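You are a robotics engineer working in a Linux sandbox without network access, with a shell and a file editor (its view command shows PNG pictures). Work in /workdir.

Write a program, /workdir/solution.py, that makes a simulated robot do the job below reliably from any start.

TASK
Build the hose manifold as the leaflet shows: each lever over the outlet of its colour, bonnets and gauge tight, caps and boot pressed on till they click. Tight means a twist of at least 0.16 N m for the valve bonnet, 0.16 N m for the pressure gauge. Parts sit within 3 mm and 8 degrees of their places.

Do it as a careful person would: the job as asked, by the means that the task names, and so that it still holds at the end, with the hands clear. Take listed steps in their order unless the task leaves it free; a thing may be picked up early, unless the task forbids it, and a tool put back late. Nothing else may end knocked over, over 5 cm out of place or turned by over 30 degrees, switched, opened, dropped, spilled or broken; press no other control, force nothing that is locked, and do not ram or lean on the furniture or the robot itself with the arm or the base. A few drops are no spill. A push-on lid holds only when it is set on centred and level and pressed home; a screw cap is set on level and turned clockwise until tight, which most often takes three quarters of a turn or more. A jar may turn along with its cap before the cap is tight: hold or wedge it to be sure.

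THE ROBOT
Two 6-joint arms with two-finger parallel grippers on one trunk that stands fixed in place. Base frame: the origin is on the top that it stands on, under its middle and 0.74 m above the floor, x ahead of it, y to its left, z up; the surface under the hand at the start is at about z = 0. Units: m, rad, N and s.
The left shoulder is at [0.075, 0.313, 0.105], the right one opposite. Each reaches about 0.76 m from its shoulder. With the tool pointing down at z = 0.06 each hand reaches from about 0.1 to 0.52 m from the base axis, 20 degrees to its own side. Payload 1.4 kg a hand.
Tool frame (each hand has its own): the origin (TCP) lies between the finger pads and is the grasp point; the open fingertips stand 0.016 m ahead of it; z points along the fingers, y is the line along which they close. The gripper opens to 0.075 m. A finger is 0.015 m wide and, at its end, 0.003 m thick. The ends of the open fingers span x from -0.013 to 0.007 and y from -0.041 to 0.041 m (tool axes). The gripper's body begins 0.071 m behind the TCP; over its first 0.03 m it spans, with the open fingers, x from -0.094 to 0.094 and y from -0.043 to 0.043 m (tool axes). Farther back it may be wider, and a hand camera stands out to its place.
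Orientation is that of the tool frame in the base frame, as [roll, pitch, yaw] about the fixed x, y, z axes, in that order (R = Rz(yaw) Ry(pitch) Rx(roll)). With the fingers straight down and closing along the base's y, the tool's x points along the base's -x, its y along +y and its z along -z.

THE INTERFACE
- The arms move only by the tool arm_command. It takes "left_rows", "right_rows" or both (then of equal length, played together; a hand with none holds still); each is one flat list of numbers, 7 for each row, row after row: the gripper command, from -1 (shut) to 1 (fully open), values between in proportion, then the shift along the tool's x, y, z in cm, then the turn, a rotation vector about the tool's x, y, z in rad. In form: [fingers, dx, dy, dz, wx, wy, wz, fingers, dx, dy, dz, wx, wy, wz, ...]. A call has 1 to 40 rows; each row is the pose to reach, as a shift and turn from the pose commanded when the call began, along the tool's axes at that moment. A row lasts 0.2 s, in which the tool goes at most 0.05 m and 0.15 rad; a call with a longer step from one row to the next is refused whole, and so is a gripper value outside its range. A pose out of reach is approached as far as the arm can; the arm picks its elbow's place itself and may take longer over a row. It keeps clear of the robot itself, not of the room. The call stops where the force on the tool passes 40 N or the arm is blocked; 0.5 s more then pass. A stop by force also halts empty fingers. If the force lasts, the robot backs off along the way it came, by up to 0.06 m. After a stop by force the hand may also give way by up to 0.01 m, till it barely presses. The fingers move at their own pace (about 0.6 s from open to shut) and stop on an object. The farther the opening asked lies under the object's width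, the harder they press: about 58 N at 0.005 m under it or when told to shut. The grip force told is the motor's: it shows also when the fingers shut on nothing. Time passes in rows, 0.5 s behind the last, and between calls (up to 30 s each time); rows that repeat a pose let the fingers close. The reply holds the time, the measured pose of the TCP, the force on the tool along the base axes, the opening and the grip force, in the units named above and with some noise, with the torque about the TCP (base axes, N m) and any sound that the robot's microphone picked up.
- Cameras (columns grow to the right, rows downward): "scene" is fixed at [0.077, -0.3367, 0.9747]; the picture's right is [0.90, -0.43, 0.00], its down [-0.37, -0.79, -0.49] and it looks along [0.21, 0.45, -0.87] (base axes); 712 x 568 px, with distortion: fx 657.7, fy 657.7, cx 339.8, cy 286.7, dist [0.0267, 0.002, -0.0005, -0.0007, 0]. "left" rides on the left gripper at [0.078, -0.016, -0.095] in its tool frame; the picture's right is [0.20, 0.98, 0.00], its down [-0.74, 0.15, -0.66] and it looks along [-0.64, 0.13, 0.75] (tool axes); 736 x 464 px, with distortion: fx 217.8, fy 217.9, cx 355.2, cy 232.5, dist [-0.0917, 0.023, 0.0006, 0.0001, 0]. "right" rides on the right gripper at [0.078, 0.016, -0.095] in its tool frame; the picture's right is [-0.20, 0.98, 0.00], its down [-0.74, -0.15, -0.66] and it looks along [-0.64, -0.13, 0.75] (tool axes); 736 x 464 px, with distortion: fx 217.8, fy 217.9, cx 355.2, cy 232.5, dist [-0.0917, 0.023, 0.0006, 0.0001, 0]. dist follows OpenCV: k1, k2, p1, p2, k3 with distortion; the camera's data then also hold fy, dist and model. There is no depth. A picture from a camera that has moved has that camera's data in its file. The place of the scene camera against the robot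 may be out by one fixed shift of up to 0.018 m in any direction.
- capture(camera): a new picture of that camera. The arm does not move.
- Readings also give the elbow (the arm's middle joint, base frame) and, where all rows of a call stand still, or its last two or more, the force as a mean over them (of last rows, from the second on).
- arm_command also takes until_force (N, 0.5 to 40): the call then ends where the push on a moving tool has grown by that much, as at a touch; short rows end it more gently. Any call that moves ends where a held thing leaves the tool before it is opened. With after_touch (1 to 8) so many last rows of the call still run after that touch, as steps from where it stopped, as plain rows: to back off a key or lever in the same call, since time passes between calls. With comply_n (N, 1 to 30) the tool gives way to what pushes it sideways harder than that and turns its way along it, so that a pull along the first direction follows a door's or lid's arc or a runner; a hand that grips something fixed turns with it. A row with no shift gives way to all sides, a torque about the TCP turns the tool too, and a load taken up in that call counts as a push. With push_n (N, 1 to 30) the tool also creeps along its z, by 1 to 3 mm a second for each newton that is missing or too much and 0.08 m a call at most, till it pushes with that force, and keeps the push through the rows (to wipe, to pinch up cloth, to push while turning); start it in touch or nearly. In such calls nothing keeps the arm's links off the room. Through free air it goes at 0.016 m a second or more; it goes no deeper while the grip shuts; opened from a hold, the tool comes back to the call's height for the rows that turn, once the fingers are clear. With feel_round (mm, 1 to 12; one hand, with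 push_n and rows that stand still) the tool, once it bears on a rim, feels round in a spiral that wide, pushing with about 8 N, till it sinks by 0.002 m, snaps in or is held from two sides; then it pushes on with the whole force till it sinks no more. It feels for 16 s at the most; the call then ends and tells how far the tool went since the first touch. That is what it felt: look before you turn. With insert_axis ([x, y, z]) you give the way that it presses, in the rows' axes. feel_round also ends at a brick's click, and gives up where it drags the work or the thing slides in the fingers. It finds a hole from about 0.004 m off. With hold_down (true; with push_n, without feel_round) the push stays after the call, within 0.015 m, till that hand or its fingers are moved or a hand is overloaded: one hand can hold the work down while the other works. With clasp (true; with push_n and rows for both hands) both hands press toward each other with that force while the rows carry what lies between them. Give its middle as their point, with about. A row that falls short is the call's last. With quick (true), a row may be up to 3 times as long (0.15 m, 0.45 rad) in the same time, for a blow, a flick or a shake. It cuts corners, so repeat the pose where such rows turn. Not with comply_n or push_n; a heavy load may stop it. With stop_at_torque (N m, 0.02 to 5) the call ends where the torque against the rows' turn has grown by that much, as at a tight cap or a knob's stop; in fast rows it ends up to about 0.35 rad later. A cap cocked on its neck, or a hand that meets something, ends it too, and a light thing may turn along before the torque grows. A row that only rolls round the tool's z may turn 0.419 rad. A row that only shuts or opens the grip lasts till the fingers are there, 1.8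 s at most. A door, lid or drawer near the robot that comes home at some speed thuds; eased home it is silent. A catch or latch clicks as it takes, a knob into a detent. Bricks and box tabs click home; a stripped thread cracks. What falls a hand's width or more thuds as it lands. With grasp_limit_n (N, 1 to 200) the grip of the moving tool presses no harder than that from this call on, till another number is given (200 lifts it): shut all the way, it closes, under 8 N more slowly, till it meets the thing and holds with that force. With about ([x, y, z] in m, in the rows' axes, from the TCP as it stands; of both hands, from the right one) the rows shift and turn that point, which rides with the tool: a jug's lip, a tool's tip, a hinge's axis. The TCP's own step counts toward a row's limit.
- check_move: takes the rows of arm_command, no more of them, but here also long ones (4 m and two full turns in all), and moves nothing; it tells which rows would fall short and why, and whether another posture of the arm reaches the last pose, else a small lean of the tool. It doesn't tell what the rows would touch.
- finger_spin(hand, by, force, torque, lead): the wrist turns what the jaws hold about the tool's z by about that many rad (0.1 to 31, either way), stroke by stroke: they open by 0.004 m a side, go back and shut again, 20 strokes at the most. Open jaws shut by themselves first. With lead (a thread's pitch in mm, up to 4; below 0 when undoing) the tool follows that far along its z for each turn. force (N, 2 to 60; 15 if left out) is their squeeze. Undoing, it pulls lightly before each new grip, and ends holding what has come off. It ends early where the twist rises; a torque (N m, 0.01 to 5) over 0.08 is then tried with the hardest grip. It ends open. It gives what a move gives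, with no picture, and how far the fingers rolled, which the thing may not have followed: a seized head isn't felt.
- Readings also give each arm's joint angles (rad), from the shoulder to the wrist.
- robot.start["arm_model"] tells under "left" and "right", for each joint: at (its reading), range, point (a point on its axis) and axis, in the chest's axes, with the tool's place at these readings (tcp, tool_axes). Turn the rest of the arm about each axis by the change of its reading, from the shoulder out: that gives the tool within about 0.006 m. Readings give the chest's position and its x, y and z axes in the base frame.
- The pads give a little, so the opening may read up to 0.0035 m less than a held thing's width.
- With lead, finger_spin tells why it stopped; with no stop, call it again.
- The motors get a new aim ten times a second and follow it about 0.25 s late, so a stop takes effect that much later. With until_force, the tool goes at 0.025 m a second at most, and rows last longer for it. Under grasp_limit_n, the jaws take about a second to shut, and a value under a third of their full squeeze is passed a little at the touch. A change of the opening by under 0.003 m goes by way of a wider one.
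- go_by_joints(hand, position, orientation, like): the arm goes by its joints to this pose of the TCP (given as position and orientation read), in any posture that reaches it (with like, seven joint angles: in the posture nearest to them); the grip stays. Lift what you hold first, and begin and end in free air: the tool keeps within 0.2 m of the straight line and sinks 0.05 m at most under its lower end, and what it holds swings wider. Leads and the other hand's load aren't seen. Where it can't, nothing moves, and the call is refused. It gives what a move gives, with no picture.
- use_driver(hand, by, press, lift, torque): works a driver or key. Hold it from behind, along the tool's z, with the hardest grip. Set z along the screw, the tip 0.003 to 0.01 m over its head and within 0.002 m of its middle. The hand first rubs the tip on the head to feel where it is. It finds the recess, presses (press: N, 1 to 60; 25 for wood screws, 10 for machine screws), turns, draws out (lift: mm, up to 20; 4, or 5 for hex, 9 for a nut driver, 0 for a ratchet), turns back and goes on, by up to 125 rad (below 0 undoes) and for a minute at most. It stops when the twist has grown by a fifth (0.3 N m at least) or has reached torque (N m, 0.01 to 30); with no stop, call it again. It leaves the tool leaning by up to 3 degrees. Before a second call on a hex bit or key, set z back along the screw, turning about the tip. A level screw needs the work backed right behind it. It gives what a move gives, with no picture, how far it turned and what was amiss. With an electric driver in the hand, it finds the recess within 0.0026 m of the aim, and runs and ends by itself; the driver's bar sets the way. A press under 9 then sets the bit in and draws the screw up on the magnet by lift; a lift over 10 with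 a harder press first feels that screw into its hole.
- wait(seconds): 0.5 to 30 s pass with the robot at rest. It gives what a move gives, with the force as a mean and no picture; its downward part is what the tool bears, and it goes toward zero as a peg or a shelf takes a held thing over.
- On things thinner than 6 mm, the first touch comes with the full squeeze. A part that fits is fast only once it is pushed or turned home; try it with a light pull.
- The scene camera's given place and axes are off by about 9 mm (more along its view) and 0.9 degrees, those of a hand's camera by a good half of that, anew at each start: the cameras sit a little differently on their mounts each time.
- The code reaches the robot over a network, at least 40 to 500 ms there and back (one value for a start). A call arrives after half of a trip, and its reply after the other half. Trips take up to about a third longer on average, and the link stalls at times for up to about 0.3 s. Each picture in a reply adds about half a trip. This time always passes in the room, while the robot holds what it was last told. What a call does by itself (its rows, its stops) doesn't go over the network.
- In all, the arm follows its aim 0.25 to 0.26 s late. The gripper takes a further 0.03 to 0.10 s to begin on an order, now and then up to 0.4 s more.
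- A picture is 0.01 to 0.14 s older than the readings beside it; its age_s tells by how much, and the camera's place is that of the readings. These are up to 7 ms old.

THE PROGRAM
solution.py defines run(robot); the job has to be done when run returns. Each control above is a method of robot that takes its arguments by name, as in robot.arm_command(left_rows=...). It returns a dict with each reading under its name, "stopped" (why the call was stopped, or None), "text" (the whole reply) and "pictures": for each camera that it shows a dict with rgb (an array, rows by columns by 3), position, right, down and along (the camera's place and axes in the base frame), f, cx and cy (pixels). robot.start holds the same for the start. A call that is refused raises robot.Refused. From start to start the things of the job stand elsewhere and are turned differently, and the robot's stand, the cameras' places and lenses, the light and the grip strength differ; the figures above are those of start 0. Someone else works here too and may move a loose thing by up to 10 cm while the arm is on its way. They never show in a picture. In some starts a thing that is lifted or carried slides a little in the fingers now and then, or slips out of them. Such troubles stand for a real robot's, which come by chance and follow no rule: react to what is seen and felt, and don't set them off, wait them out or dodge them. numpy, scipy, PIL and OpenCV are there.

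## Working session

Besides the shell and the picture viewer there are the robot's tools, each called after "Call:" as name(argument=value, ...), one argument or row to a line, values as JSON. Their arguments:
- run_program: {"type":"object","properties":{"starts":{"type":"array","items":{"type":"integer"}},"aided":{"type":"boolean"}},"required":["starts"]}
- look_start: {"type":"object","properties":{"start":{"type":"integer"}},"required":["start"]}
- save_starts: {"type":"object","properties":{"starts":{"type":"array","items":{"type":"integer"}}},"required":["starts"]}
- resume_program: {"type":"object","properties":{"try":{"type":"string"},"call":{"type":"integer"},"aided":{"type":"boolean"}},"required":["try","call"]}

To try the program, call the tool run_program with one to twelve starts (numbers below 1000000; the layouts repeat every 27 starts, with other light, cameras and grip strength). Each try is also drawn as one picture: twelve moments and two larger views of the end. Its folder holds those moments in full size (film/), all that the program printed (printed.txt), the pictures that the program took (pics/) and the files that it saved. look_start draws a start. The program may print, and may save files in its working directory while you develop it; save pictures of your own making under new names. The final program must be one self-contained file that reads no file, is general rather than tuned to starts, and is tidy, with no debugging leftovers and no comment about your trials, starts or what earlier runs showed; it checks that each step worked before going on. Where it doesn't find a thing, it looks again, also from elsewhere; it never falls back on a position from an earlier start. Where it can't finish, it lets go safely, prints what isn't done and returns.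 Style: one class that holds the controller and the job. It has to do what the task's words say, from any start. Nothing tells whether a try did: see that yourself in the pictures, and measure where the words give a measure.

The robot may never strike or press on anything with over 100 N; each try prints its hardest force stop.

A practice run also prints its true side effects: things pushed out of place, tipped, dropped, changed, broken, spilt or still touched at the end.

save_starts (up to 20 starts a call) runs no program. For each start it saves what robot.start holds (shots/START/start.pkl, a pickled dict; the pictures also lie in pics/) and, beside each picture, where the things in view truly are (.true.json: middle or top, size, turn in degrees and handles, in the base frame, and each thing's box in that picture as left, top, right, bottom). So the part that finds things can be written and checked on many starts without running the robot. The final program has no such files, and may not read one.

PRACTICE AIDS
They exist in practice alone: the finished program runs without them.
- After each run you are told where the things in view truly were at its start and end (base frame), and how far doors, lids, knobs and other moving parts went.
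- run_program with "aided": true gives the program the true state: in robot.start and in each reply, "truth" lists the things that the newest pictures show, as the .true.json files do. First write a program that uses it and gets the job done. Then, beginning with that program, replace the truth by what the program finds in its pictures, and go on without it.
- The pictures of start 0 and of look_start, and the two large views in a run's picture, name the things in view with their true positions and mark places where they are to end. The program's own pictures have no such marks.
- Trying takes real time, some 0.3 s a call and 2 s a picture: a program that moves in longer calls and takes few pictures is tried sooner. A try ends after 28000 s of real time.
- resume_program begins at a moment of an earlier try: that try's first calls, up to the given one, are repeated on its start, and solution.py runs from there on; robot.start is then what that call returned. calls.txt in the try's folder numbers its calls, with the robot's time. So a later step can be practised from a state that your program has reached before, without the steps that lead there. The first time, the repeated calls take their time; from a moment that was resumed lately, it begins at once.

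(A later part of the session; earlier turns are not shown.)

Call:
run_program(
  starts=[55,59,60,61,64,67,74,75,76,77],
  aided=true,
)

```text
start 55: the program ran to its end; ended at 1164 s after 630 calls; force stops 0; side effects: none; picture: runs/036_start55/film.png
truly, at the start (base frame, m): manifold body middle [0.424, 0.191, 0.04], turned -91.0 degrees; valve plug middle [0.18, 0.533, 0.052], turned 85.0 degrees; gland ring middle [0.411, 0.477, 0.007], turned -118.0 degrees; spacer collar middle [0.586, -0.097, 0.005], turned -21.0 degrees; valve lever middle [0.396, -0.142, 0.008], turned 132.0 degrees; valve plug middle [0.277, 0.129, 0.052], turned -178.0 degrees; gland ring middle [0.383, 0.364, 0.007], turned 83.0 degrees; spacer collar middle [0.194, 0.104, 0.005], turned 115.0 degrees; valve lever middle [0.569, -0.249, 0.008], turned -25.0 degrees; valve plug middle [0.644, 0.542, 0.052], turned -103.0 degrees; gland ring middle [0.51, 0.552, 0.007], turned -149.0 degrees; spacer collar middle [0.515, -0.025, 0.005], turned -50.0 degrees; valve lever middle [0.209, -0.069, 0.008], turned -109.0 degrees; valve bonnet middle [0.535, 0.426, 0.011], turned -103.0 degrees; stem cap middle [0.47, -0.257, 0.007], turned 74.0 degrees; valve bonnet middle [0.251, 0.531, 0.011], turned 153.0 degrees
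truly, at the end (base frame, m): manifold body middle [0.424, 0.191, 0.04], turned -91.0 degrees; valve plug middle [0.18, 0.533, 0.052], turned 85.0 degrees; gland ring middle [0.411, 0.477, 0.007], turned -118.0 degrees; spacer collar middle [0.394, 0.191, 0.088], turned 55.0 degrees; valve lever middle [0.396, -0.142, 0.008], turned 132.0 degrees; valve plug middle [0.277, 0.129, 0.052], turned -178.0 degrees; gland ring middle [0.383, 0.364, 0.007], turned 83.0 degrees; spacer collar middle [0.194, 0.104, 0.005], turned 115.0 degrees; valve lever middle [0.357, 0.191, 0.099], turned -91.0 degrees; spacer collar middle [0.515, -0.025, 0.005], turned -50.0 degrees; valve lever middle [0.209, -0.069, 0.008], turned -109.0 degrees; valve bonnet middle [0.394, 0.191, 0.073], turned -119.0 degrees; stem cap middle [0.47, -0.257, 0.007], turned 74.0 degrees; valve bonnet middle [0.251, 0.531, 0.011], turned 153.0 degrees; stem cap middle [0.303, -0.177, 0.007], turned -58.0 degrees; valve bonnet middle [0.288, 0.429, 0.011], turned 11.0 degrees
yellow lever: the yellow lever slipped out of the fingers

start 59: the program ran to its end; ended at 800 s after 406 calls; force stops 0; side effects: none; picture: runs/036_start59/film.png
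truly, at the start (base frame, m): manifold body middle [0.43, 0.206, 0.04], turned -90.0 degrees; valve plug middle [0.529, 0.446, 0.052], turned -98.0 degrees; gland ring middle [0.361, 0.394, 0.007], turned 14.0 degrees; spacer collar middle [0.298, 0.047, 0.005], turned -19.0 degrees; valve lever middle [0.165, -0.084, 0.008], turned 5.0 degrees; valve plug middle [0.434, 0.394, 0.052], turned 21.0 degrees; gland ring middle [0.313, 0.492, 0.007], turned -6.0 degrees; spacer collar middle [0.29, -0.32, 0.005], turned -179.0 degrees; valve lever middle [0.482, -0.177, 0.008], turned 118.0 degrees; valve plug middle [0.49, 0.383, 0.052], turned -100.0 degrees; gland ring middle [0.539, 0.603, 0.007], turned 68.0 degrees; spacer collar middle [0.571, 0.076, 0.005], turned 35.0 degrees; valve lever middle [0.439, -0.057, 0.008], turned -20.0 degrees; valve bonnet middle [0.258, 0.39, 0.011], turned 127.0 degrees; stem cap middle [0.329, -0.041, 0.007], turned 130.0 degrees; valve bonnet middle [0.444, 0.598, 0.011], turned -94.0 degrees
truly, at the end (base frame, m): manifold body middle [0.43, 0.206, 0.04], turned -90.0 degrees; valve plug middle [0.401, 0.207, 0.068], turned -115.0 degrees; gland ring middle [0.361, 0.394, 0.007], turned 14.0 degrees; spacer collar middle [0.298, 0.047, 0.005], turned -19.0 degrees; valve lever middle [0.165, -0.084, 0.008], turned 5.0 degrees; valve plug middle [0.434, 0.394, 0.052], turned 21.0 degrees; gland ring middle [0.313, 0.492, 0.007], turned -6.0 degrees; spacer collar middle [0.29, -0.32, 0.005], turned -179.0 degrees; valve lever middle [0.482, -0.177, 0.008], turned 118.0 degrees; valve plug middle [0.49, 0.383, 0.052], turned -100.0 degrees; spacer collar middle [0.59, 0.11, 0.005], turned 53.0 degrees; valve lever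 middle [0.439, -0.057, 0.008], turned -20.0 degrees; valve bonnet middle [0.258, 0.39, 0.011], turned 127.0 degrees; stem cap middle [0.329, -0.041, 0.007], turned 130.0 degrees; valve bonnet middle [0.4, 0.207, 0.073], turned -129.0 degrees; stem cap middle [0.297, 0.128, 0.007], turned 166.0 degrees
collar: the fingers did not get hold of the collar
collar: the fingers did not get hold of the collar

start 60: the program ran to its end; ended at 1043 s after 615 calls; force stops 1, the hardest at 40 N; side effects: none; picture: runs/036_start60/film.png
truly, at the start (base frame, m): manifold body middle [0.454, 0.225, 0.04], turned 177.0 degrees; valve plug middle [0.171, 0.214, 0.052], turned -111.0 degrees; gland ring middle [0.53, 0.494, 0.007], turned 19.0 degrees; spacer collar middle [0.23, -0.12, 0.005], turned 72.0 degrees; valve lever middle [0.144, -0.003, 0.008], turned 161.0 degrees; valve plug middle [0.341, 0.538, 0.052], turned -95.0 degrees; gland ring middle [0.452, 0.375, 0.007], turned -88.0 degrees; spacer collar middle [0.323, 0.028, 0.005], turned 78.0 degrees; valve lever middle [0.276, 0.083, 0.008], turned 90.0 degrees; valve plug middle [0.677, 0.577, 0.052], turned 128.0 degrees; gland ring middle [0.63, 0.642, 0.007], turned 21.0 degrees; spacer collar middle [0.411, -0.096, 0.005], turned 108.0 degrees; valve lever middle [0.449, 0.011, 0.008], turned -49.0 degrees; valve bonnet middle [0.311, 0.629, 0.011], turned -118.0 degrees; stem cap middle [0.291, -0.069, 0.007], turned -67.0 degrees; valve bonnet middle [0.443, 0.598, 0.011], turned -88.0 degrees
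truly, at the end (base frame, m): manifold body middle [0.455, 0.225, 0.04], turned 177.0 degrees; valve plug middle [0.171, 0.214, 0.052], turned -111.0 degrees; gland ring middle [0.507, 0.436, 0.007], turned 21.0 degrees; spacer collar middle [0.552, 0.25, 0.088], turned 136.0 degrees; valve lever middle [0.554, 0.287, 0.099], turned 177.0 degrees; valve plug middle [0.341, 0.538, 0.052], turned -95.0 degrees; gland ring middle [0.452, 0.375, 0.007], turned -88.0 degrees; spacer collar middle [0.323, 0.028, 0.005], turned 78.0 degrees; valve lever middle [0.276, 0.083, 0.008], turned 90.0 degrees; valve lever middle [0.449, 0.011, 0.008], turned -49.0 degrees; valve bonnet middle [0.311, 0.629, 0.011], turned -118.0 degrees; valve bonnet middle [0.552, 0.25, 0.073], turned -146.0 degrees; stem cap middle [0.551, 0.25, 0.118], turned 61.0 degrees; valve bonnet middle [0.347, 0.423, 0.011], turned 64.0 degrees; stem cap middle [0.377, -0.204, 0.007], turned -54.0 degrees; pressure gauge middle [0.452, 0.173, 0.089], turned -124.0 degrees

start 61: the program ran to its end; ended at 1004 s after 412 calls; force stops 0; side effects: none; picture: runs/036_start61/film.png
truly, at the start (base frame, m): manifold body middle [0.462, 0.313, 0.04], turned -87.0 degrees; valve plug middle [0.152, 0.332, 0.052], turned 139.0 degrees; gland ring middle [0.259, 0.173, 0.007], turned -87.0 degrees; spacer collar middle [0.32, 0.001, 0.005], turned 59.0 degrees; valve lever middle [0.375, 0.114, 0.008], turned 131.0 degrees; valve plug middle [0.359, 0.55, 0.052], turned 94.0 degrees; gland ring middle [0.534, 0.495, 0.007], turned -47.0 degrees; spacer collar middle [0.642, -0.021, 0.005], turned -151.0 degrees; valve lever middle [0.467, -0.093, 0.008], turned -94.0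 degrees; valve plug middle [0.379, 0.485, 0.052], turned 140.0 degrees; gland ring middle [0.557, 0.752, 0.007], turned 110.0 degrees; spacer collar middle [0.626, -0.096, 0.005], turned -46.0 degrees; valve lever middle [0.483, 0.013, 0.008], turned 167.0 degrees; valve bonnet middle [0.338, 0.653, 0.011], turned -2.0 degrees; stem cap middle [0.373, -0.135, 0.007], turned 35.0 degrees; valve bonnet middle [0.702, 0.659, 0.011], turned 159.0 degrees
truly, at the end (base frame, m): manifold body middle [0.462, 0.313, 0.04], turned -87.0 degrees; valve plug middle [0.436, 0.217, 0.068], turned 80.0 degrees; gland ring middle [0.259, 0.173, 0.007], turned -87.0 degrees; spacer collar middle [0.32, 0.001, 0.005], turned 59.0 degrees; valve lever middle [0.375, 0.114, 0.008], turned 131.0 degrees; valve plug middle [0.359, 0.55, 0.052], turned 94.0 degrees; gland ring middle [0.534, 0.495, 0.007], turned -47.0 degrees; spacer collar middle [0.736, 0.019, 0.005], turned 89.0 degrees; valve lever middle [0.467, -0.093, 0.008], turned -94.0 degrees; valve plug middle [0.379, 0.485, 0.052], turned 140.0 degrees; spacer collar middle [0.626, -0.096, 0.005], turned -46.0 degrees; valve lever middle [0.483, 0.013, 0.008], turned 167.0 degrees; valve bonnet middle [0.436, 0.217, 0.073], turned -48.0 degrees; stem cap middle [0.373, -0.135, 0.007], turned 35.0 degrees; valve bonnet middle [0.643, 0.641, 0.011], turned 156.0 degrees; stem cap middle [0.355, -0.07, 0.007], turned -37.0 degrees
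bonnet: the bonnet slipped out of the fingers
collar: the fingers did not get hold of the collar

start 64: the program ran to its end; ended at 1196 s after 601 calls; force stops 0; side effects: none; picture: runs/036_start64/film.png
truly, at the start (base frame, m): manifold body middle [0.458, 0.251, 0.04], turned 2.0 degrees; valve plug middle [0.332, 0.037, 0.052], turned -143.0 degrees; gland ring middle [0.302, 0.424, 0.007], turned 46.0 degrees; spacer collar middle [0.503, 0.029, 0.005], turned -58.0 degrees; valve lever middle [0.386, -0.27, 0.008], turned 150.0 degrees; valve plug middle [0.381, 0.465, 0.052], turned -86.0 degrees; gland ring middle [0.485, 0.665, 0.007], turned -26.0 degrees; spacer collar middle [0.416, 0.096, 0.005], turned -88.0 degrees; valve lever middle [0.495, -0.167, 0.008], turned 59.0 degrees; valve plug middle [0.52, 0.587, 0.052], turned -77.0 degrees; gland ring middle [0.22, 0.439, 0.007], turned 130.0 degrees; spacer collar middle [0.533, -0.042, 0.005], turned 168.0 degrees; valve lever middle [0.207, -0.052, 0.008], turned 156.0 degrees; valve bonnet middle [0.481, 0.426, 0.011], turned 172.0 degrees; stem cap middle [0.416, 0.019, 0.007], turned -168.0 degrees; valve bonnet middle [0.302, 0.648, 0.011], turned 166.0 degrees
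truly, at the end (base frame, m): manifold body middle [0.458, 0.251, 0.04], turned 2.0 degrees; valve plug middle [0.332, 0.037, 0.052], turned -143.0 degrees; gland ring middle [0.302, 0.424, 0.007], turned 46.0 degrees; spacer collar middle [0.503, 0.029, 0.005], turned -58.0 degrees; valve lever middle [0.386, -0.27, 0.008], turned 150.0 degrees; valve plug middle [0.381, 0.465, 0.052], turned -86.0 degrees; spacer collar middle [0.416, 0.096, 0.005], turned -88.0 degrees; valve lever middle [0.461, 0.183, 0.099], turned 4.0 degrees; gland ring middle [0.22, 0.439, 0.007], turned 130.0 degrees; spacer collar middle [0.459, 0.221, 0.088], turned -168.0 degrees; valve lever middle [0.207, -0.052, 0.008], turned 156.0 degrees; valve bonnet middle [0.481, 0.426, 0.011], turned 172.0 degrees; stem cap middle [0.459, 0.221, 0.118], turned -145.0 degrees; valve bonnet middle [0.302, 0.648, 0.011], turned 166.0 degrees; stem cap middle [0.322, -0.061, 0.007], turned 96.0 degrees; valve bonnet middle [0.459, 0.221, 0.073], turned -158.0 degrees
yellow lever: the yellow lever slipped out of the fingers

start 67: the program ran to its end; ended at 216 s after 100 calls; force stops 0; side effects: none; picture: runs/036_start67/film.png
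truly, at the start (base frame, m): manifold body middle [0.474, 0.2, 0.04], turned -88.0 degrees; valve plug middle [0.149, 0.292, 0.052], turned 91.0 degrees; gland ring middle [0.324, 0.465, 0.007], turned -163.0 degrees; spacer collar middle [0.292, 0.049, 0.005], turned -144.0 degrees; valve lever middle [0.227, -0.227, 0.008], turned -161.0 degrees; valve plug middle [0.358, 0.401, 0.052], turned 150.0 degrees; gland ring middle [0.264, 0.183, 0.007], turned -42.0 degrees; spacer collar middle [0.218, -0.06, 0.005], turned -44.0 degrees; valve lever middle [0.44, -0.28, 0.008], turned -23.0 degrees; gland ring middle [0.259, 0.392, 0.007], turned -110.0 degrees; spacer collar middle [0.471, 0.038, 0.005], turned -4.0 degrees; valve lever middle [0.513, -0.095, 0.008], turned -15.0 degrees; valve bonnet middle [0.442, 0.581, 0.011], turned -53.0 degrees; stem cap middle [0.316, -0.005, 0.007], turned -61.0 degrees; valve bonnet middle [0.167, 0.373, 0.011], turned -137.0 degrees; stem cap middle [0.632, -0.229, 0.007], turned 12.0 degrees
truly, at the end (base frame, m): manifold body middle [0.474, 0.2, 0.04], turned -88.0 degrees; valve plug middle [0.149, 0.292, 0.052], turned 91.0 degrees; gland ring middle [0.324, 0.465, 0.007], turned -163.0 degrees; spacer collar middle [0.292, 0.049, 0.005], turned -144.0 degrees; valve lever middle [0.227, -0.227, 0.008], turned -161.0 degrees; valve plug middle [0.358, 0.401, 0.052], turned 150.0 degrees; gland ring middle [0.264, 0.183, 0.007], turned -42.0 degrees; spacer collar middle [0.218, -0.06, 0.005], turned -44.0 degrees; valve lever middle [0.44, -0.28, 0.008], turned -23.0 degrees; valve plug middle [0.562, 0.451, 0.052], turned -115.0 degrees; gland ring middle [0.259, 0.392, 0.007], turned -110.0 degrees;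 spacer collar middle [0.471, 0.038, 0.005], turned -4.0 degrees; valve lever middle [0.513, -0.095, 0.008], turned -15.0 degrees; valve bonnet middle [0.442, 0.581, 0.011], turned -53.0 degrees; stem cap middle [0.316, -0.005, 0.007], turned -61.0 degrees; valve bonnet middle [0.167, 0.373, 0.011], turned -137.0 degrees
plug: it found no way there; nothing moved
plug: it found no way there; nothing moved

start 74: the program ran to its end; ended at 905 s after 449 calls; force stops 0; side effects: none; picture: runs/036_start74/film.png
truly, at the start (base frame, m): manifold body middle [0.383, 0.264, 0.04], turned -96.0 degrees; valve plug middle [0.314, 0.516, 0.052], turned -104.0 degrees; gland ring middle [0.585, 0.602, 0.007], turned -30.0 degrees; spacer collar middle [0.021, 0.074, 0.005], turned 96.0 degrees; valve lever middle [0.426, -0.02, 0.008], turned 15.0 degrees; valve plug middle [0.529, 0.467, 0.052], turned 16.0 degrees; gland ring middle [0.428, 0.437, 0.007], turned 68.0 degrees; spacer collar middle [0.309, 0.033, 0.005], turned -164.0 degrees; valve lever middle [0.434, -0.157, 0.008], turned 169.0 degrees; valve plug middle [0.09, 0.533, 0.052], turned 110.0 degrees; gland ring middle [0.615, 0.546, 0.007], turned 82.0 degrees; spacer collar middle [0.496, 0.056, 0.005], turned -113.0 degrees; valve lever middle [0.519, -0.101, 0.008], turned 132.0 degrees; valve bonnet middle [0.23, 0.597, 0.011], turned -81.0 degrees; stem cap middle [0.227, 0.012, 0.007], turned -135.0 degrees; valve bonnet middle [0.396, 0.548, 0.011], turned 64.0 degrees
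truly, at the end (base frame, m): manifold body middle [0.383, 0.264, 0.04], turned -96.0 degrees; valve plug middle [0.314, 0.516, 0.052], turned -104.0 degrees; gland ring middle [0.585, 0.602, 0.007], turned -30.0 degrees; spacer collar middle [0.342, 0.173, 0.088], turned 171.0 degrees; valve lever middle [0.426, -0.02, 0.008], turned 15.0 degrees; gland ring middle [0.428, 0.437, 0.007], turned 68.0 degrees; spacer collar middle [0.309, 0.033, 0.005], turned -164.0 degrees; valve lever middle [0.434, -0.157, 0.008], turned 169.0 degrees; valve plug middle [0.09, 0.533, 0.052], turned 110.0 degrees; spacer collar middle [0.496, 0.056, 0.005], turned -113.0 degrees; valve lever middle [0.306, 0.177, 0.099], turned -97.0 degrees; valve bonnet middle [0.23, 0.597, 0.011], turned -81.0 degrees; stem cap middle [0.227, 0.012, 0.007], turned -135.0 degrees; valve bonnet middle [0.396, 0.548, 0.011], turned 64.0 degrees; stem cap middle [0.361, -0.119, 0.007], turned -84.0 degrees; valve bonnet middle [0.342, 0.173, 0.073], turned -6.0 degrees

start 75: the program ran to its end; ended at 994 s after 543 calls; force stops 0; side effects: none; picture: runs/036_start75/film.png
truly, at the start (base frame, m): manifold body middle [0.409, 0.08, 0.04], turned -90.0 degrees; valve plug middle [0.443, 0.383, 0.052], turned -131.0 degrees; gland ring middle [0.173, 0.449, 0.007], turned -150.0 degrees; spacer collar middle [0.228, -0.196, 0.005], turned -151.0 degrees; valve lever middle [0.457, -0.315, 0.008], turned 167.0 degrees; valve plug middle [0.228, 0.001, 0.052], turned 118.0 degrees; gland ring middle [0.48, 0.318, 0.007], turned -171.0 degrees; spacer collar middle [0.388, -0.255, 0.005], turned -36.0 degrees; valve lever middle [0.231, -0.46, 0.008], turned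 -55.0 degrees; valve plug middle [0.258, 0.19, 0.052], turned 57.0 degrees; gland ring middle [0.544, 0.401, 0.007], turned 20.0 degrees; spacer collar middle [0.225, -0.325, 0.005], turned 82.0 degrees; valve lever middle [0.027, -0.133, 0.008], turned -51.0 degrees; valve bonnet middle [0.244, 0.37, 0.011], turned -116.0 degrees; stem cap middle [0.461, -0.43, 0.007], turned -56.0 degrees; valve bonnet middle [0.358, 0.369, 0.011], turned 52.0 degrees
truly, at the end (base frame, m): manifold body middle [0.41, 0.08, 0.04], turned -90.0 degrees; valve plug middle [0.379, -0.015, 0.068], turned 90.0 degrees; spacer collar middle [0.228, -0.196, 0.005], turned -151.0 degrees; valve lever middle [0.457, -0.315, 0.008], turned 167.0 degrees; gland ring middle [0.48, 0.318, 0.007], turned -171.0 degrees; spacer collar middle [0.388, -0.255, 0.005], turned -36.0 degrees; valve lever middle [0.231, -0.46, 0.008], turned -55.0 degrees; valve plug middle [0.276, 0.193, 0.052], turned 51.0 degrees; gland ring middle [0.544, 0.401, 0.007], turned 20.0 degrees; spacer collar middle [0.379, -0.015, 0.088], turned -148.0 degrees; valve lever middle [0.126, 0.631, 0.008], turned -75.0 degrees; valve bonnet middle [0.379, -0.015, 0.073], turned -149.0 degrees; stem cap middle [0.461, -0.43, 0.007], turned -56.0 degrees; valve bonnet middle [0.358, 0.369, 0.011], turned 52.0 degrees; valve bonnet middle [0.39, 0.274, 0.011], turned -17.0 degrees; stem cap middle [0.346, -0.335, 0.007], turned -12.0 degrees
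plug: the plug slipped out of the fingers
blue lever: the blue lever slipped out of the fingers

start 76: the program ran to its end; ended at 1165 s after 584 calls; force stops 0; side effects: none; picture: runs/036_start76/film.png
truly, at the start (base frame, m): manifold body middle [0.457, 0.229, 0.04], turned -101.0 degrees; valve plug middle [0.165, 0.319, 0.052], turned 123.0 degrees; gland ring middle [0.148, 0.593, 0.007], turned 157.0 degrees; spacer collar middle [0.291, 0.044, 0.005], turned -87.0 degrees; valve lever middle [0.314, -0.2, 0.008], turned -176.0 degrees; valve plug middle [0.574, 0.448, 0.052], turned 149.0 degrees; gland ring middle [0.259, 0.6, 0.007], turned -148.0 degrees; spacer collar middle [0.503, -0.094, 0.005], turned 37.0 degrees; valve lever middle [0.462, -0.286, 0.008], turned -132.0 degrees; valve plug middle [0.498, 0.492, 0.052], turned 73.0 degrees; gland ring middle [0.343, 0.651, 0.007], turned 147.0 degrees; spacer collar middle [0.229, 0.004, 0.005], turned 170.0 degrees; valve lever middle [0.429, 0.006, 0.008], turned 113.0 degrees; valve bonnet middle [0.298, 0.454, 0.011], turned 124.0 degrees; stem cap middle [0.132, -0.18, 0.007], turned 68.0 degrees; valve bonnet middle [0.659, 0.652, 0.011], turned -27.0 degrees
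truly, at the end (base frame, m): manifold body middle [0.457, 0.229, 0.04], turned -101.0 degrees; gland ring middle [0.148, 0.593, 0.007], turned 157.0 degrees; spacer collar middle [0.291, 0.044, 0.005], turned -87.0 degrees; valve lever middle [0.314, -0.2, 0.008], turned -176.0 degrees; valve plug middle [0.574, 0.448, 0.052], turned 149.0 degrees; gland ring middle [0.259, 0.6, 0.007], turned -148.0 degrees; spacer collar middle [0.41, 0.142, 0.088], turned 141.0 degrees; valve lever middle [0.462, -0.286, 0.008], turned -132.0 degrees; valve plug middle [0.498, 0.492, 0.052], turned 73.0 degrees; spacer collar middle [0.229, 0.004, 0.005], turned 170.0 degrees; valve lever middle [0.373, 0.149, 0.099], turned -100.0 degrees; valve bonnet middle [0.298, 0.454, 0.011], turned 124.0 degrees; stem cap middle [0.41, 0.142, 0.118], turned 169.0 degrees; valve bonnet middle [0.409, 0.142, 0.073], turned -41.0 degrees; stem cap middle [0.295, -0.088, 0.007], turned 105.0 degrees; valve bonnet middle [0.184, 0.502, 0.011], turned -133.0 degrees

start 77: the program ran to its end; ended at 937 s after 513 calls; force stops 0; side effects: none; picture: runs/036_start77/film.png
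truly, at the start (base frame, m): manifold body middle [0.46, 0.263, 0.04], turned -85.0 degrees; valve plug middle [0.122, 0.418, 0.052], turned -31.0 degrees; gland ring middle [0.236, 0.485, 0.007], turned 77.0 degrees; spacer collar middle [0.181, 0.334, 0.005], turned -115.0 degrees; valve lever middle [0.374, 0.081, 0.008], turned 110.0 degrees; valve plug middle [0.167, 0.561, 0.052], turned 171.0 degrees; gland ring middle [0.357, 0.445, 0.007], turned -16.0 degrees; spacer collar middle [0.529, 0.096, 0.005], turned -11.0 degrees; valve lever middle [0.683, -0.003, 0.008], turned 154.0 degrees; valve plug middle [0.516, 0.767, 0.052], turned 135.0 degrees; gland ring middle [0.319, 0.688, 0.007], turned 166.0 degrees; spacer collar middle [0.401, -0.042, 0.005], turned -174.0 degrees; valve lever middle [0.499, -0.136, 0.008], turned -87.0 degrees; valve bonnet middle [0.54, 0.55, 0.011], turned 130.0 degrees; stem cap middle [0.316, 0.162, 0.007], turned 67.0 degrees; valve bonnet middle [0.358, 0.547, 0.011], turned 55.0 degrees
truly, at the end (base frame, m): manifold body middle [0.46, 0.263, 0.04], turned -85.0 degrees; valve plug middle [0.122, 0.418, 0.052], turned -31.0 degrees; gland ring middle [0.236, 0.485, 0.007], turned 77.0 degrees; spacer collar middle [0.43, 0.261, 0.088], turned -166.0 degrees; valve lever middle [0.374, 0.081, 0.008], turned 110.0 degrees; valve plug middle [0.167, 0.561, 0.052], turned 171.0 degrees; gland ring middle [0.357, 0.445, 0.007], turned -16.0 degrees; spacer collar middle [0.529, 0.096, 0.005], turned -11.0 degrees; valve lever middle [0.393, 0.258, 0.099], turned -86.0 degrees; spacer collar middle [0.401, -0.042, 0.005], turned -174.0 degrees; valve lever middle [0.499, -0.136, 0.008], turned -87.0 degrees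; valve bonnet middle [0.54, 0.55, 0.011], turned 130.0 degrees; stem cap middle [0.316, 0.162, 0.007], turned 67.0 degrees; valve bonnet middle [0.358, 0.547, 0.011], turned 55.0 degrees; stem cap middle [0.345, -0.214, 0.007], turned 112.0 degrees; valve bonnet middle [0.43, 0.261, 0.073], turned 122.0 degrees
```

```bash
cd /workdir; for k in 55 59 60 61 64 67 74 75 76 77; do echo "#### $k"; grep -E "=====|TROUBLE|FAILED|CRASH|ABORT|END|tight|drag|on top|not seen|gone|search|no room|look2 failed|>>|swing" runs/036_start$k/out.txt | sed -E 's/ +/ /g; s/ real=.*//; s/=====//' | cut -c1-110 | tr '\n' ';'; echo; done
```

```text
#### 55
63  plug yellow t=121;108  ring yellow t=219;112 look2 failed;114 not seen;116 not seen;118 not seen;118 gone;153  bonnet yellow t=281;220 >> stopped in row 25 (left hand): the torque grew by the amount asked; the commanded pose is now the measu;222 tight after 2.87 turns;226  gauge port t=434;309 >> stopped in row 5 (left hand): the torque grew by the amount asked; the commanded pose is now the measur;323 >> stopped in row 23 (left hand): the torque grew by the amount asked; the commanded pose is now the measu;325 tight after 3.88 turns;329  boot port t=642;354 >> heard: snap;358  collar yellow t=680;422  yellow lever yellow t=781;457 >> stopped in row 9 (right hand): the held thing left the tool; the commanded pose is now the measured one;457 TROUBLE the yellow lever slipped out of the fingers;475 search yellow lever;572  cap yellow t=1069;626 >> heard: snap;630 END [] t=1164;
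#### 59
63  plug yellow t=119;84  ring yellow t=181;118  bonnet yellow t=225;200 >> stopped in row 24 (left hand): the torque grew by the amount asked; the commanded pose is now the measu;204 tight after 2.90 turns;208  gauge port t=405;212 not seen;303 >> stopped in row 26 (left hand): the torque grew by the amount asked; the commanded pose is now the measu;305 tight after 3.86 turns;309  boot port t=647;338 >> heard: snap;342  collar yellow t=690;369 TROUBLE the fingers did not get hold of the collar;406 TROUBLE the fingers did not get hold of the collar;406 ABORT t=800;
#### 60
63  plug green t=122;134  ring green t=252;134 drag ring left [624.6 644.4 13.8] [-76.8 -46.9 -0.0] 40 90;141 on top [2.6 1.3 21.0];142 dragged to [-81.9 -44.1 -8.7] [6.3, 5.0, 7.4];144 drag ring left [625.1 644.4 13.8] [-76.9 -46.8 -0.0] 40 90;146 gone;148 gone;194  bonnet green t=348;283 >> stopped in row 24 (left hand): the torque grew by the amount asked; the commanded pose is now the measu;285 tight after 2.88 turns;289  gauge port t=540;368 >> stopped in row 25 (left hand): the torque grew by the amount asked; the commanded pose is now the measu;370 tight after 3.86 turns;374  boot port t=734;402 >> heard: snap;406  collar green t=773;472 >> stopped in row 2 (left hand): the force on the tool passed its limit at 40 N (the readings are from aft;482  green lever green t=863;553 swing 32.6;562  cap green t=976;611 >> heard: snap;615 END [] t=1043;
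#### 61
1 >> head pan, tilt: [0.51, 0.84];2 >> head pan, tilt: [0.51, 0.84];3 >> head pan, tilt: [0.51, 0.84];4 >> head pan, tilt: [0.51, 0.84];5 >> head pan, tilt: [0.51, 0.84];7 >> head pan, tilt: [0.51, 0.84];9 >> head pan, tilt: [0.51, 0.84];11 >> head pan, tilt: [0.51, 0.84];13 >> head pan, tilt: [0.51, 0.84];15 >> head pan, tilt: [0.51, 0.84];17 >> head pan, tilt: [0.51, 0.84];19 >> head pan, tilt: [0.51, 0.84];21 >> head pan, tilt: [0.51, 0.84];23 >> head pan, tilt: [0.51, 0.84];25 >> head pan, tilt: [0.51, 0.84];27 >> head pan, tilt: [0.51, 0.84];29 >> head pan, tilt: [0.51, 0.84];30 >> head pan, tilt: [0.51, 0.84];32 >> head pan, tilt: [0.51, 0.84];34 >> head pan, tilt: [0.51, 0.84];36 >> head pan, tilt: [0.51, 0.84];38 >> head pan, tilt: [0.51, 0.84];40 >> head pan, tilt: [0.51, 0.84];42 >> head pan, tilt: [0.51, 0.84];44 >> head pan, tilt: [0.51, 0.84];46 >> head pan, tilt: [0.51, 0.84];48 >> head pan, tilt: [0.51, 0.84];50 >> head pan, tilt: [0.51, 0.84];52 >> head pan, tilt: [0.51, 0.84];54 >> head pan, tilt: [0.51, 0.84];56 >> head pan, tilt: [0.51, 0.84];58 >> head pan, tilt: [0.51, 0.84];60 >> head pan, tilt: [0.51, 0.84];62 >> head pan, tilt: [0.51, 0.84];63  plug blue t=153;65 >> head pan, tilt: [0.51, 0.84];67 >> head pan, tilt: [0.51, 0.84];69 >> head pan, tilt: [0.51, 0.84];70 >> head pan, tilt: [0.51, 0.84];71 >> head pan, tilt: [0.51, 0.84];72 >> head pan, tilt: [0.51, 0.84];74 >> head pan, tilt: [0.51, 0.84];76 >> head pan, tilt: [0.51, 0.84];77 >> head pan, tilt: [0.51, 0.84];79 >> head pan, tilt: [0.51, 0.84];80 >> head pan, tilt: [0.51, 0.84];81 >> head pan, tilt: [0.51, 0.84];82 >> head pan, tilt: [0.51, 0.84];83 >> head pan, tilt: [0.51, 0.84];84 >> head pan, tilt: [0.51, 0.84];85 >> head pan, tilt: [0.51, 0.84];86 >> head pan, tilt: [0.51, 0.84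];87 >> head pan, tilt: [0.51, 0.84];88  ring blue t=232;88 drag ring left [569.5 755.3 13.8] [-67.1 -60.0 -0.0] 44 90;89 >> head pan, tilt: [0.51, 0.84];91 >> head pan, tilt: [0.51, 0.84];92 >> head pan, tilt: [0.51, 0.84];93 >> head pan, tilt: [0.51, 0.84];94 >> head pan, tilt: [0.51, 0.84];95 >> head pan, tilt: [0.51, 0.84];96 >> head pan, tilt: [0.51, 0.84];97 >> head pan, tilt: [0.51, 0.84];98 >> head pan, tilt: [0.51, 0.84];98 on top [6.4 3.7 20.8];99 >> head pan, tilt: [0.51, 0.84];99 dragged to [-71.3 -57.0 -7.7] [6.0, 5.9, 7.2];100 >> head pan, tilt: [0.51, 0.84];101 >> head pan, tilt: [0.51, 0.84];102 >> head pan, tilt: [0.51, 0.84];104 >> head pan, tilt: [0.51, 0.84];106 >> head pan, tilt: [0.51, 0.84];107 >> head pan, tilt: [0.51, 0.84];109 >> head pan, tilt: [0.51, 0.84];110 >> head pan, tilt: [0.51, 0.84];111 >> head pan, tilt: [0.51, 0.84];112 >> head pan, tilt: [0.51, 0.84];113 >> head pan, tilt: [0.51, 0.84];114 >> head pan, tilt: [0.51, 0.84];115 >> head pan, tilt: [0.51, 0.84];116 >> head pan, tilt: [0.51, 0.84];117 >> head pan, tilt: [0.51, 0.84];118 >> head pan, tilt: [0.51, 0.84];119 >> head pan, tilt: [0.51, 0.84];120 >> head pan, tilt: [0.51, 0.84];121 >> head pan, tilt: [0.51, 0.84];122 >> head pan, tilt: [0.51, 0.84];123 >> head pan, tilt: [0.51, 0.84];124 >> head pan, tilt: [0.51, 0.84];125 >> head pan, tilt: [0.51, 0.84];126 >> head pan, tilt: [0.51, 0.84];127 >> head pan, tilt: [0.51, 0.84];129 >> head pan, tilt: [0.51, 0.84];131 >> head pan, tilt: [0.51, 0.84];132 >> head pan, tilt: [0.51, 0.84];133 >> head pan, tilt: [0.51, 0.84];134 >> head pan, tilt: [0.51, 0.84];136 >> head pan, tilt: [0.51, 0.84];137 >> head pan, tilt: [0.51, 0.84];138 >> head pan, tilt: [0.51, 0.84];139 >> head pan, tilt: [0.51, 0.84];140 >> head pan, tilt: [0.51, 0.84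];142 >> head pan, tilt: [0.51, 0.84];143 >> head pan, tilt: [0.51, 0.84];144 >> head pan, tilt: [0.51, 0.84];145 >> head pan, tilt: [0.51, 0.84];146 >> head pan, tilt: [0.51, 0.84];147 >> head pan, tilt: [0.51, 0.84];148 >> head pan, tilt: [0.51, 0.84];149 >> head pan, tilt: [0.51, 0.84];150 >> head pan, tilt: [0.51, 0.84];151 >> head pan, tilt: [0.51, 0.84];152  bonnet blue t=356;152 drag bonnet left [716.4 661.9 10.7] [-78.8 -43.5 -0.0] 64 90;153 >> head pan, tilt: [0.51, 0.84];154 >> head pan, tilt: [0.51, 0.84];156 >> head pan, tilt: [0.51, 0.84];157 >> head pan, tilt: [0.51, 0.84];158 >> head pan, tilt: [0.51, 0.84];159 >> head pan, tilt: [0.51, 0.84];160 >> head pan, tilt: [0.51, 0.84];161 >> head pan, tilt: [0.51, 0.84];162 >> head pan, tilt: [0.51, 0.84];162 on top [2.4 2.4 23.6];163 >> head pan, tilt: [0.51, 0.84];163 >> stopped in row 29 (left hand): the arm was blocked (hand on something outside); the commanded pose is n;163 dragged to [-78.7 -43.0 -0.0] [0.8, -0.6, 0.9];164 >> head pan, tilt: [0.51, 0.84];165 >> head pan, tilt: [0.51, 0.84];166 >> head pan, tilt: [0.51, 0.84];167 >> head pan, tilt: [0.51, 0.84];169 >> head pan, tilt: [0.51, 0.84];171 >> head pan, tilt: [0.51, 0.84];172 >> head pan, tilt: [0.51, 0.84];174 >> head pan, tilt: [0.51, 0.84];175 >> head pan, tilt: [0.51, 0.84];176 >> head pan, tilt: [0.51, 0.84];177 >> head pan, tilt: [0.51, 0.84];178 >> head pan, tilt: [0.51, 0.84];179 >> head pan, tilt: [0.51, 0.84];180 >> head pan, tilt: [0.51, 0.84];181 >> head pan, tilt: [0.51, 0.84];181 >> stopped in row 5 (left hand): the held thing left the tool; the commanded pose is now the measured one;181 TROUBLE the bonnet slipped out of the fingers;182 >> head pan, tilt: [0.51, 0.84];183 >> head pan, tilt: [0.51, 0.84];184 >> head pan, tilt: [0.51, 0.84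];185 >> head pan, tilt: [0.51, 0.84];186 >> head pan, tilt: [0.51, 0.84];188 >> head pan, tilt: [0.51, 0.84];190 >> head pan, tilt: [0.51, 0.84];192 >> head pan, tilt: [0.51, 0.84];194 >> head pan, tilt: [0.51, 0.84];196 >> head pan, tilt: [0.51, 0.84];197 >> head pan, tilt: [0.51, 0.84];198 >> head pan, tilt: [0.51, 0.84];199 >> head pan, tilt: [0.51, 0.84];200 >> head pan, tilt: [0.51, 0.84];202 >> head pan, tilt: [0.51, 0.84];204 >> head pan, tilt: [0.51, 0.84];205 >> head pan, tilt: [0.51, 0.84];206 >> head pan, tilt: [0.51, 0.84];207 >> head pan, tilt: [0.51, 0.84];209 >> head pan, tilt: [0.51, 0.84];210 >> head pan, tilt: [0.51, 0.84];211 >> head pan, tilt: [0.51, 0.84];212 >> head pan, tilt: [0.51, 0.84];213 >> head pan, tilt: [0.51, 0.84];215 >> head pan, tilt: [0.51, 0.84];216 >> head pan, tilt: [0.51, 0.84];217 >> head pan, tilt: [0.51, 0.84];218 >> head pan, tilt: [0.51, 0.84];219 >> head pan, tilt: [0.51, 0.84];220 >> head pan, tilt: [0.51, 0.84];221 >> head pan, tilt: [0.51, 0.84];222 >> head pan, tilt: [0.51, 0.84];223 >> head pan, tilt: [0.51, 0.84];224 >> head pan, tilt: [0.51, 0.84];225 >> head pan, tilt: [0.51, 0.84];226 >> head pan, tilt: [0.51, 0.84];227 >> head pan, tilt: [0.51, 0.84];228 >> head pan, tilt: [0.51, 0.84];229 >> head pan, tilt: [0.51, 0.84];230 >> head pan, tilt: [0.51, 0.84];231 >> head pan, tilt: [0.51, 0.84];232 >> head pan, tilt: [0.51, 0.84];233 >> head pan, tilt: [0.51, 0.84];234 >> head pan, tilt: [0.51, 0.84];235 >> head pan, tilt: [0.51, 0.84];236 >> head pan, tilt: [0.51, 0.84];237 >> head pan, tilt: [0.51, 0.84];238 >> head pan, tilt: [0.51, 0.84];239 >> head pan, tilt: [0.51, 0.84];240 >> head pan, tilt: [0.51, 0.84];241 >> head pan, tilt: [0.51, 0.84];242 >> head pan, tilt: [0.51, 0.84];243 >> head pan, tilt: [0.51, 0.84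];244 >> head pan, tilt: [0.51, 0.84];245 >> head pan, tilt: [0.51, 0.84];246 >> head pan, tilt: [0.51, 0.84];247 >> head pan, tilt: [0.51, 0.84];248 >> head pan, tilt: [0.51, 0.84];249 >> head pan, tilt: [0.51, 0.84];250 >> head pan, tilt: [0.51, 0.84];251 >> head pan, tilt: [0.51, 0.84];252 >> head pan, tilt: [0.51, 0.84];253 >> head pan, tilt: [0.51, 0.84];254 >> head pan, tilt: [0.51, 0.84];255 >> head pan, tilt: [0.51, 0.84];256 >> head pan, tilt: [0.51, 0.84];257 >> head pan, tilt: [0.51, 0.84];258 >> head pan, tilt: [0.51, 0.84];258 >> stopped in row 22 (left hand): the torque grew by the amount asked; the commanded pose is now the measu;259 >> head pan, tilt: [0.51, 0.84];260 >> head pan, tilt: [0.51, 0.84];261 >> head pan, tilt: [0.51, 0.84];262 >> head pan, tilt: [0.51, 0.84];263 >> head pan, tilt: [0.51, 0.84];263 tight after 2.87 turns;264 >> head pan, tilt: [0.51, 0.84];265 >> head pan, tilt: [0.51, 0.84];266 >> head pan, tilt: [0.51, 0.84];267  gauge port t=650;269 >> head pan, tilt: [0.51, 0.84];270 >> head pan, tilt: [0.51, 0.84];272 >> head pan, tilt: [0.51, 0.84];274 >> head pan, tilt: [0.51, 0.84];275 >> head pan, tilt: [0.51, 0.84];276 >> head pan, tilt: [0.51, 0.84];277 >> head pan, tilt: [0.51, 0.84];278 >> head pan, tilt: [0.51, 0.84];280 >> head pan, tilt: [0.51, 0.84];282 >> head pan, tilt: [0.51, 0.84];283 >> head pan, tilt: [0.51, 0.84];284 >> head pan, tilt: [0.51, 0.84];285 >> head pan, tilt: [0.51, 0.84];287 >> head pan, tilt: [0.51, 0.84];288 >> head pan, tilt: [0.51, 0.84];289 >> head pan, tilt: [0.51, 0.84];290 >> head pan, tilt: [0.51, 0.84];291 >> head pan, tilt: [0.51, 0.84];292 >> head pan, tilt: [0.51, 0.84];293 >> head pan, tilt: [0.51, 0.84];294 >> head pan, tilt: [0.51, 0.84];295 >> head pan, tilt: [0.51, 0.84];297 >> head pan, tilt: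 [0.51, 0.84];298 >> head pan, tilt: [0.51, 0.84];299 >> head pan, tilt: [0.51, 0.84];300 >> head pan, tilt: [0.51, 0.84];301 >> head pan, tilt: [0.51, 0.84];302 >> head pan, tilt: [0.51, 0.84];303 >> head pan, tilt: [0.51, 0.84];304 >> head pan, tilt: [0.51, 0.84];305 >> head pan, tilt: [0.51, 0.84];306 >> head pan, tilt: [0.51, 0.84];307 >> head pan, tilt: [0.51, 0.84];308 >> head pan, tilt: [0.51, 0.84];309 >> head pan, tilt: [0.51, 0.84];310 >> head pan, tilt: [0.51, 0.84];311 >> head pan, tilt: [0.51, 0.84];312 >> head pan, tilt: [0.51, 0.84];313 >> head pan, tilt: [0.51, 0.84];314 >> head pan, tilt: [0.51, 0.84];315 >> head pan, tilt: [0.51, 0.84];316 >> head pan, tilt: [0.51, 0.84];317 >> head pan, tilt: [0.51, 0.84];318 >> head pan, tilt: [0.51, 0.84];319 >> head pan, tilt: [0.51, 0.84];320 >> head pan, tilt: [0.51, 0.84];321 >> head pan, tilt: [0.51, 0.84];322 >> head pan, tilt: [0.51, 0.84];323 >> head pan, tilt: [0.51, 0.84];324 >> head pan, tilt: [0.51, 0.84];325 >> head pan, tilt: [0.51, 0.84];326 >> head pan, tilt: [0.51, 0.84];327 >> head pan, tilt: [0.51, 0.84];328 >> head pan, tilt: [0.51, 0.84];329 >> head pan, tilt: [0.51, 0.84];330 >> head pan, tilt: [0.51, 0.84];331 >> head pan, tilt: [0.51, 0.84];332 >> head pan, tilt: [0.51, 0.84];333 >> head pan, tilt: [0.51, 0.84];334 >> head pan, tilt: [0.51, 0.84];335 >> head pan, tilt: [0.51, 0.84];336 >> head pan, tilt: [0.51, 0.84];337 >> head pan, tilt: [0.51, 0.84];338 >> head pan, tilt: [0.51, 0.84];339 >> head pan, tilt: [0.51, 0.84];340 >> head pan, tilt: [0.51, 0.84];341 >> head pan, tilt: [0.51, 0.84];342 >> head pan, tilt: [0.51, 0.84];343 >> head pan, tilt: [0.51, 0.84];344 >> head pan, tilt: [0.51, 0.84];345 >> head pan, tilt: [0.51, 0.84];346 >> head pan, tilt: [0.51, 0.84];347 >> head pan, tilt: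 [0.51, 0.84];348 >> head pan, tilt: [0.51, 0.84];349 >> head pan, tilt: [0.51, 0.84];350 >> head pan, tilt: [0.51, 0.84];351 >> head pan, tilt: [0.51, 0.84];352 >> head pan, tilt: [0.51, 0.84];353 >> head pan, tilt: [0.51, 0.84];354 >> head pan, tilt: [0.51, 0.84];354 >> stopped in row 23 (left hand): the torque grew by the amount asked; the commanded pose is now the measu;355 >> head pan, tilt: [0.51, 0.84];356 >> head pan, tilt: [0.51, 0.84];357 >> head pan, tilt: [0.51, 0.84];358 >> head pan, tilt: [0.51, 0.84];359 >> head pan, tilt: [0.51, 0.84];360 >> head pan, tilt: [0.51, 0.84];360 tight after 3.86 turns;361 >> head pan, tilt: [0.51, 0.84];362 >> head pan, tilt: [0.51, 0.84];363 >> head pan, tilt: [0.51, 0.84];364  boot port t=903;365 >> head pan, tilt: [0.51, 0.84];366 >> head pan, tilt: [0.51, 0.84];368 >> head pan, tilt: [0.51, 0.84];370 >> head pan, tilt: [0.51, 0.84];371 >> head pan, tilt: [0.51, 0.84];372 >> head pan, tilt: [0.51, 0.84];373 >> head pan, tilt: [0.51, 0.84];375 >> head pan, tilt: [0.51, 0.84];377 >> head pan, tilt: [0.51, 0.84];379 >> head pan, tilt: [0.51, 0.84];380 >> head pan, tilt: [0.51, 0.84];381 >> head pan, tilt: [0.51, 0.84];382 >> head pan, tilt: [0.51, 0.84];383 >> head pan, tilt: [0.51, 0.84];384 >> head pan, tilt: [0.51, 0.84];384 >> heard: snap;385 >> head pan, tilt: [0.51, 0.84];386 >> head pan, tilt: [0.51, 0.84];387 >> head pan, tilt: [0.51, 0.84];388  collar blue t=952;389 >> head pan, tilt: [0.51, 0.84];390 >> head pan, tilt: [0.51, 0.84];392 >> head pan, tilt: [0.51, 0.84];393 >> head pan, tilt: [0.51, 0.84];395 >> head pan, tilt: [0.51, 0.84];396 >> head pan, tilt: [0.51, 0.84];397 >> head pan, tilt: [0.51, 0.84];398 >> head pan, tilt: [0.51, 0.84];399 >> head pan, tilt: [0.51, 0.84];400 >> head pan, tilt: [0.51, 0.84];401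 >> head pan, tilt: [0.51, 0.84];402 >> head pan, tilt: [0.51, 0.84];403 >> head pan, tilt: [0.51, 0.84];404 >> head pan, tilt: [0.51, 0.84];405 >> head pan, tilt: [0.51, 0.84];406 >> head pan, tilt: [0.51, 0.84];407 >> head pan, tilt: [0.51, 0.84];408 >> head pan, tilt: [0.51, 0.84];409 >> head pan, tilt: [0.51, 0.84];410 >> head pan, tilt: [0.51, 0.84];411 >> head pan, tilt: [0.51, 0.84];412 >> head pan, tilt: [0.51, 0.84];412 TROUBLE the fingers did not get hold of the collar;412 ABORT t=1004;
#### 64
63  plug yellow t=130;88  ring yellow t=200;129  bonnet yellow t=257;199 >> stopped in row 22 (left hand): the torque grew by the amount asked; the commanded pose is now the measu;205 tight after 2.87 turns;209  gauge port t=433;216 look2 failed;220 look2 failed;293 >> stopped in row 23 (left hand): the torque grew by the amount asked; the commanded pose is now the measu;299 tight after 3.87 turns;303  boot port t=650;328 >> heard: snap;332  collar yellow t=696;384  yellow lever yellow t=766;416 >> stopped in row 8 (right hand): the held thing left the tool; the commanded pose is now the measured one;416 TROUBLE the yellow lever slipped out of the fingers;435 search yellow lever;539 swing -48.0;549  cap yellow t=1096;553 look2 failed;555 not seen;557 not seen;559 not seen;559 gone;561 not seen;566 look2 failed;568 not seen;573 look2 failed;597 >> heard: snap;601 END [] t=1195;
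#### 67
63  plug green t=124;71 not seen;76 look2 failed;76 TROUBLE it found no way there; nothing moved;93 not seen;98 look2 failed;98 TROUBLE it found no way there; nothing moved;98 ABORT t=215;
#### 74
63  plug blue t=132;82  ring blue t=196;117  bonnet blue t=248;197 >> stopped in row 25 (left hand): the torque grew by the amount asked; the commanded pose is now the measu;199 tight after 2.88 turns;203  gauge port t=436;278 >> stopped in row 26 (left hand): the torque grew by the amount asked; the commanded pose is now the measu;283 tight after 3.88 turns;287  boot port t=637;312 >> heard: snap;316  collar blue t=681;353  blue lever blue t=735;427  cap blue t=865;445 >> heard: snap;449 END [] t=905;
#### 75
63  plug blue t=126;71 TROUBLE the plug slipped out of the fingers;128  ring blue t=250;173  bonnet blue t=307;250 >> stopped in row 30 (left hand): the torque grew by the amount asked; the commanded pose is now the measu;260 >> stopped in row 21 (left hand): the torque grew by the amount asked; the commanded pose is now the measu;270 >> stopped in row 3 (left hand): the torque grew by the amount asked; the commanded pose is now the measur;272 tight after 2.88 turns;276  gauge port t=507;364 >> stopped in row 22 (left hand): the torque grew by the amount asked; the commanded pose is now the measu;369 tight after 3.86 turns;373  boot port t=722;409 >> heard: snap;413  collar blue t=774;486  blue lever blue t=888;505 look2 failed;543 >> stopped in row 8 (left hand): the held thing left the tool; the commanded pose is now the measured one;543 TROUBLE the blue lever slipped out of the fingers;543 ABORT t=994;
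#### 76
63  plug blue t=139;91  ring blue t=218;126  bonnet blue t=274;126 drag bonnet left [664.5 656.6 10.7] [-77.5 -45.7 -0.0] 52 90;135 on top [1.7 1.9 22.7];136 >> stopped in row 28 (left hand): the arm was blocked (hand on something outside); the commanded pose is n;136 dragged to [-75.9 -43.0 -0.8] [0.6, 1.2, 1.2];246 >> stopped in row 23 (left hand): the torque grew by the amount asked; the commanded pose is now the measu;251 tight after 2.88 turns;255  gauge port t=562;330 >> stopped in row 25 (left hand): the torque grew by the amount asked; the commanded pose is now the measu;332 tight after 3.87 turns;336  boot port t=767;376 >> heard: snap;380  collar blue t=833;503  blue lever blue t=1029;551  cap blue t=1106;579 >> heard: snap;584 END [] t=1165;
#### 77
63  plug yellow t=123;113  ring yellow t=231;143  bonnet yellow t=271;145 gone;225 >> stopped in row 23 (left hand): the torque grew by the amount asked; the commanded pose is now the measu;227 tight after 2.87 turns;231  gauge port t=446;303 >> stopped in row 23 (left hand): the torque grew by the amount asked; the commanded pose is now the measu;308 tight after 3.86 turns;312  boot port t=632;340 >> heard: snap;344  collar yellow t=676;390  yellow lever yellow t=730;399 drag yellow lever right [689.0 20.0 7.5] [-80.2 -40.8 -0.0] 52 90;407 on top [6.6 -0.2 23.4];408 >> stopped in row 29 (right hand): the arm was blocked (hand on something outside); the commanded pose is ;408 dragged to [-77.7 -41.7 -3.2] [1.7, 0.8, -0.1];476  cap yellow t=886;509 >> heard: snap;513 END [] t=937;
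```

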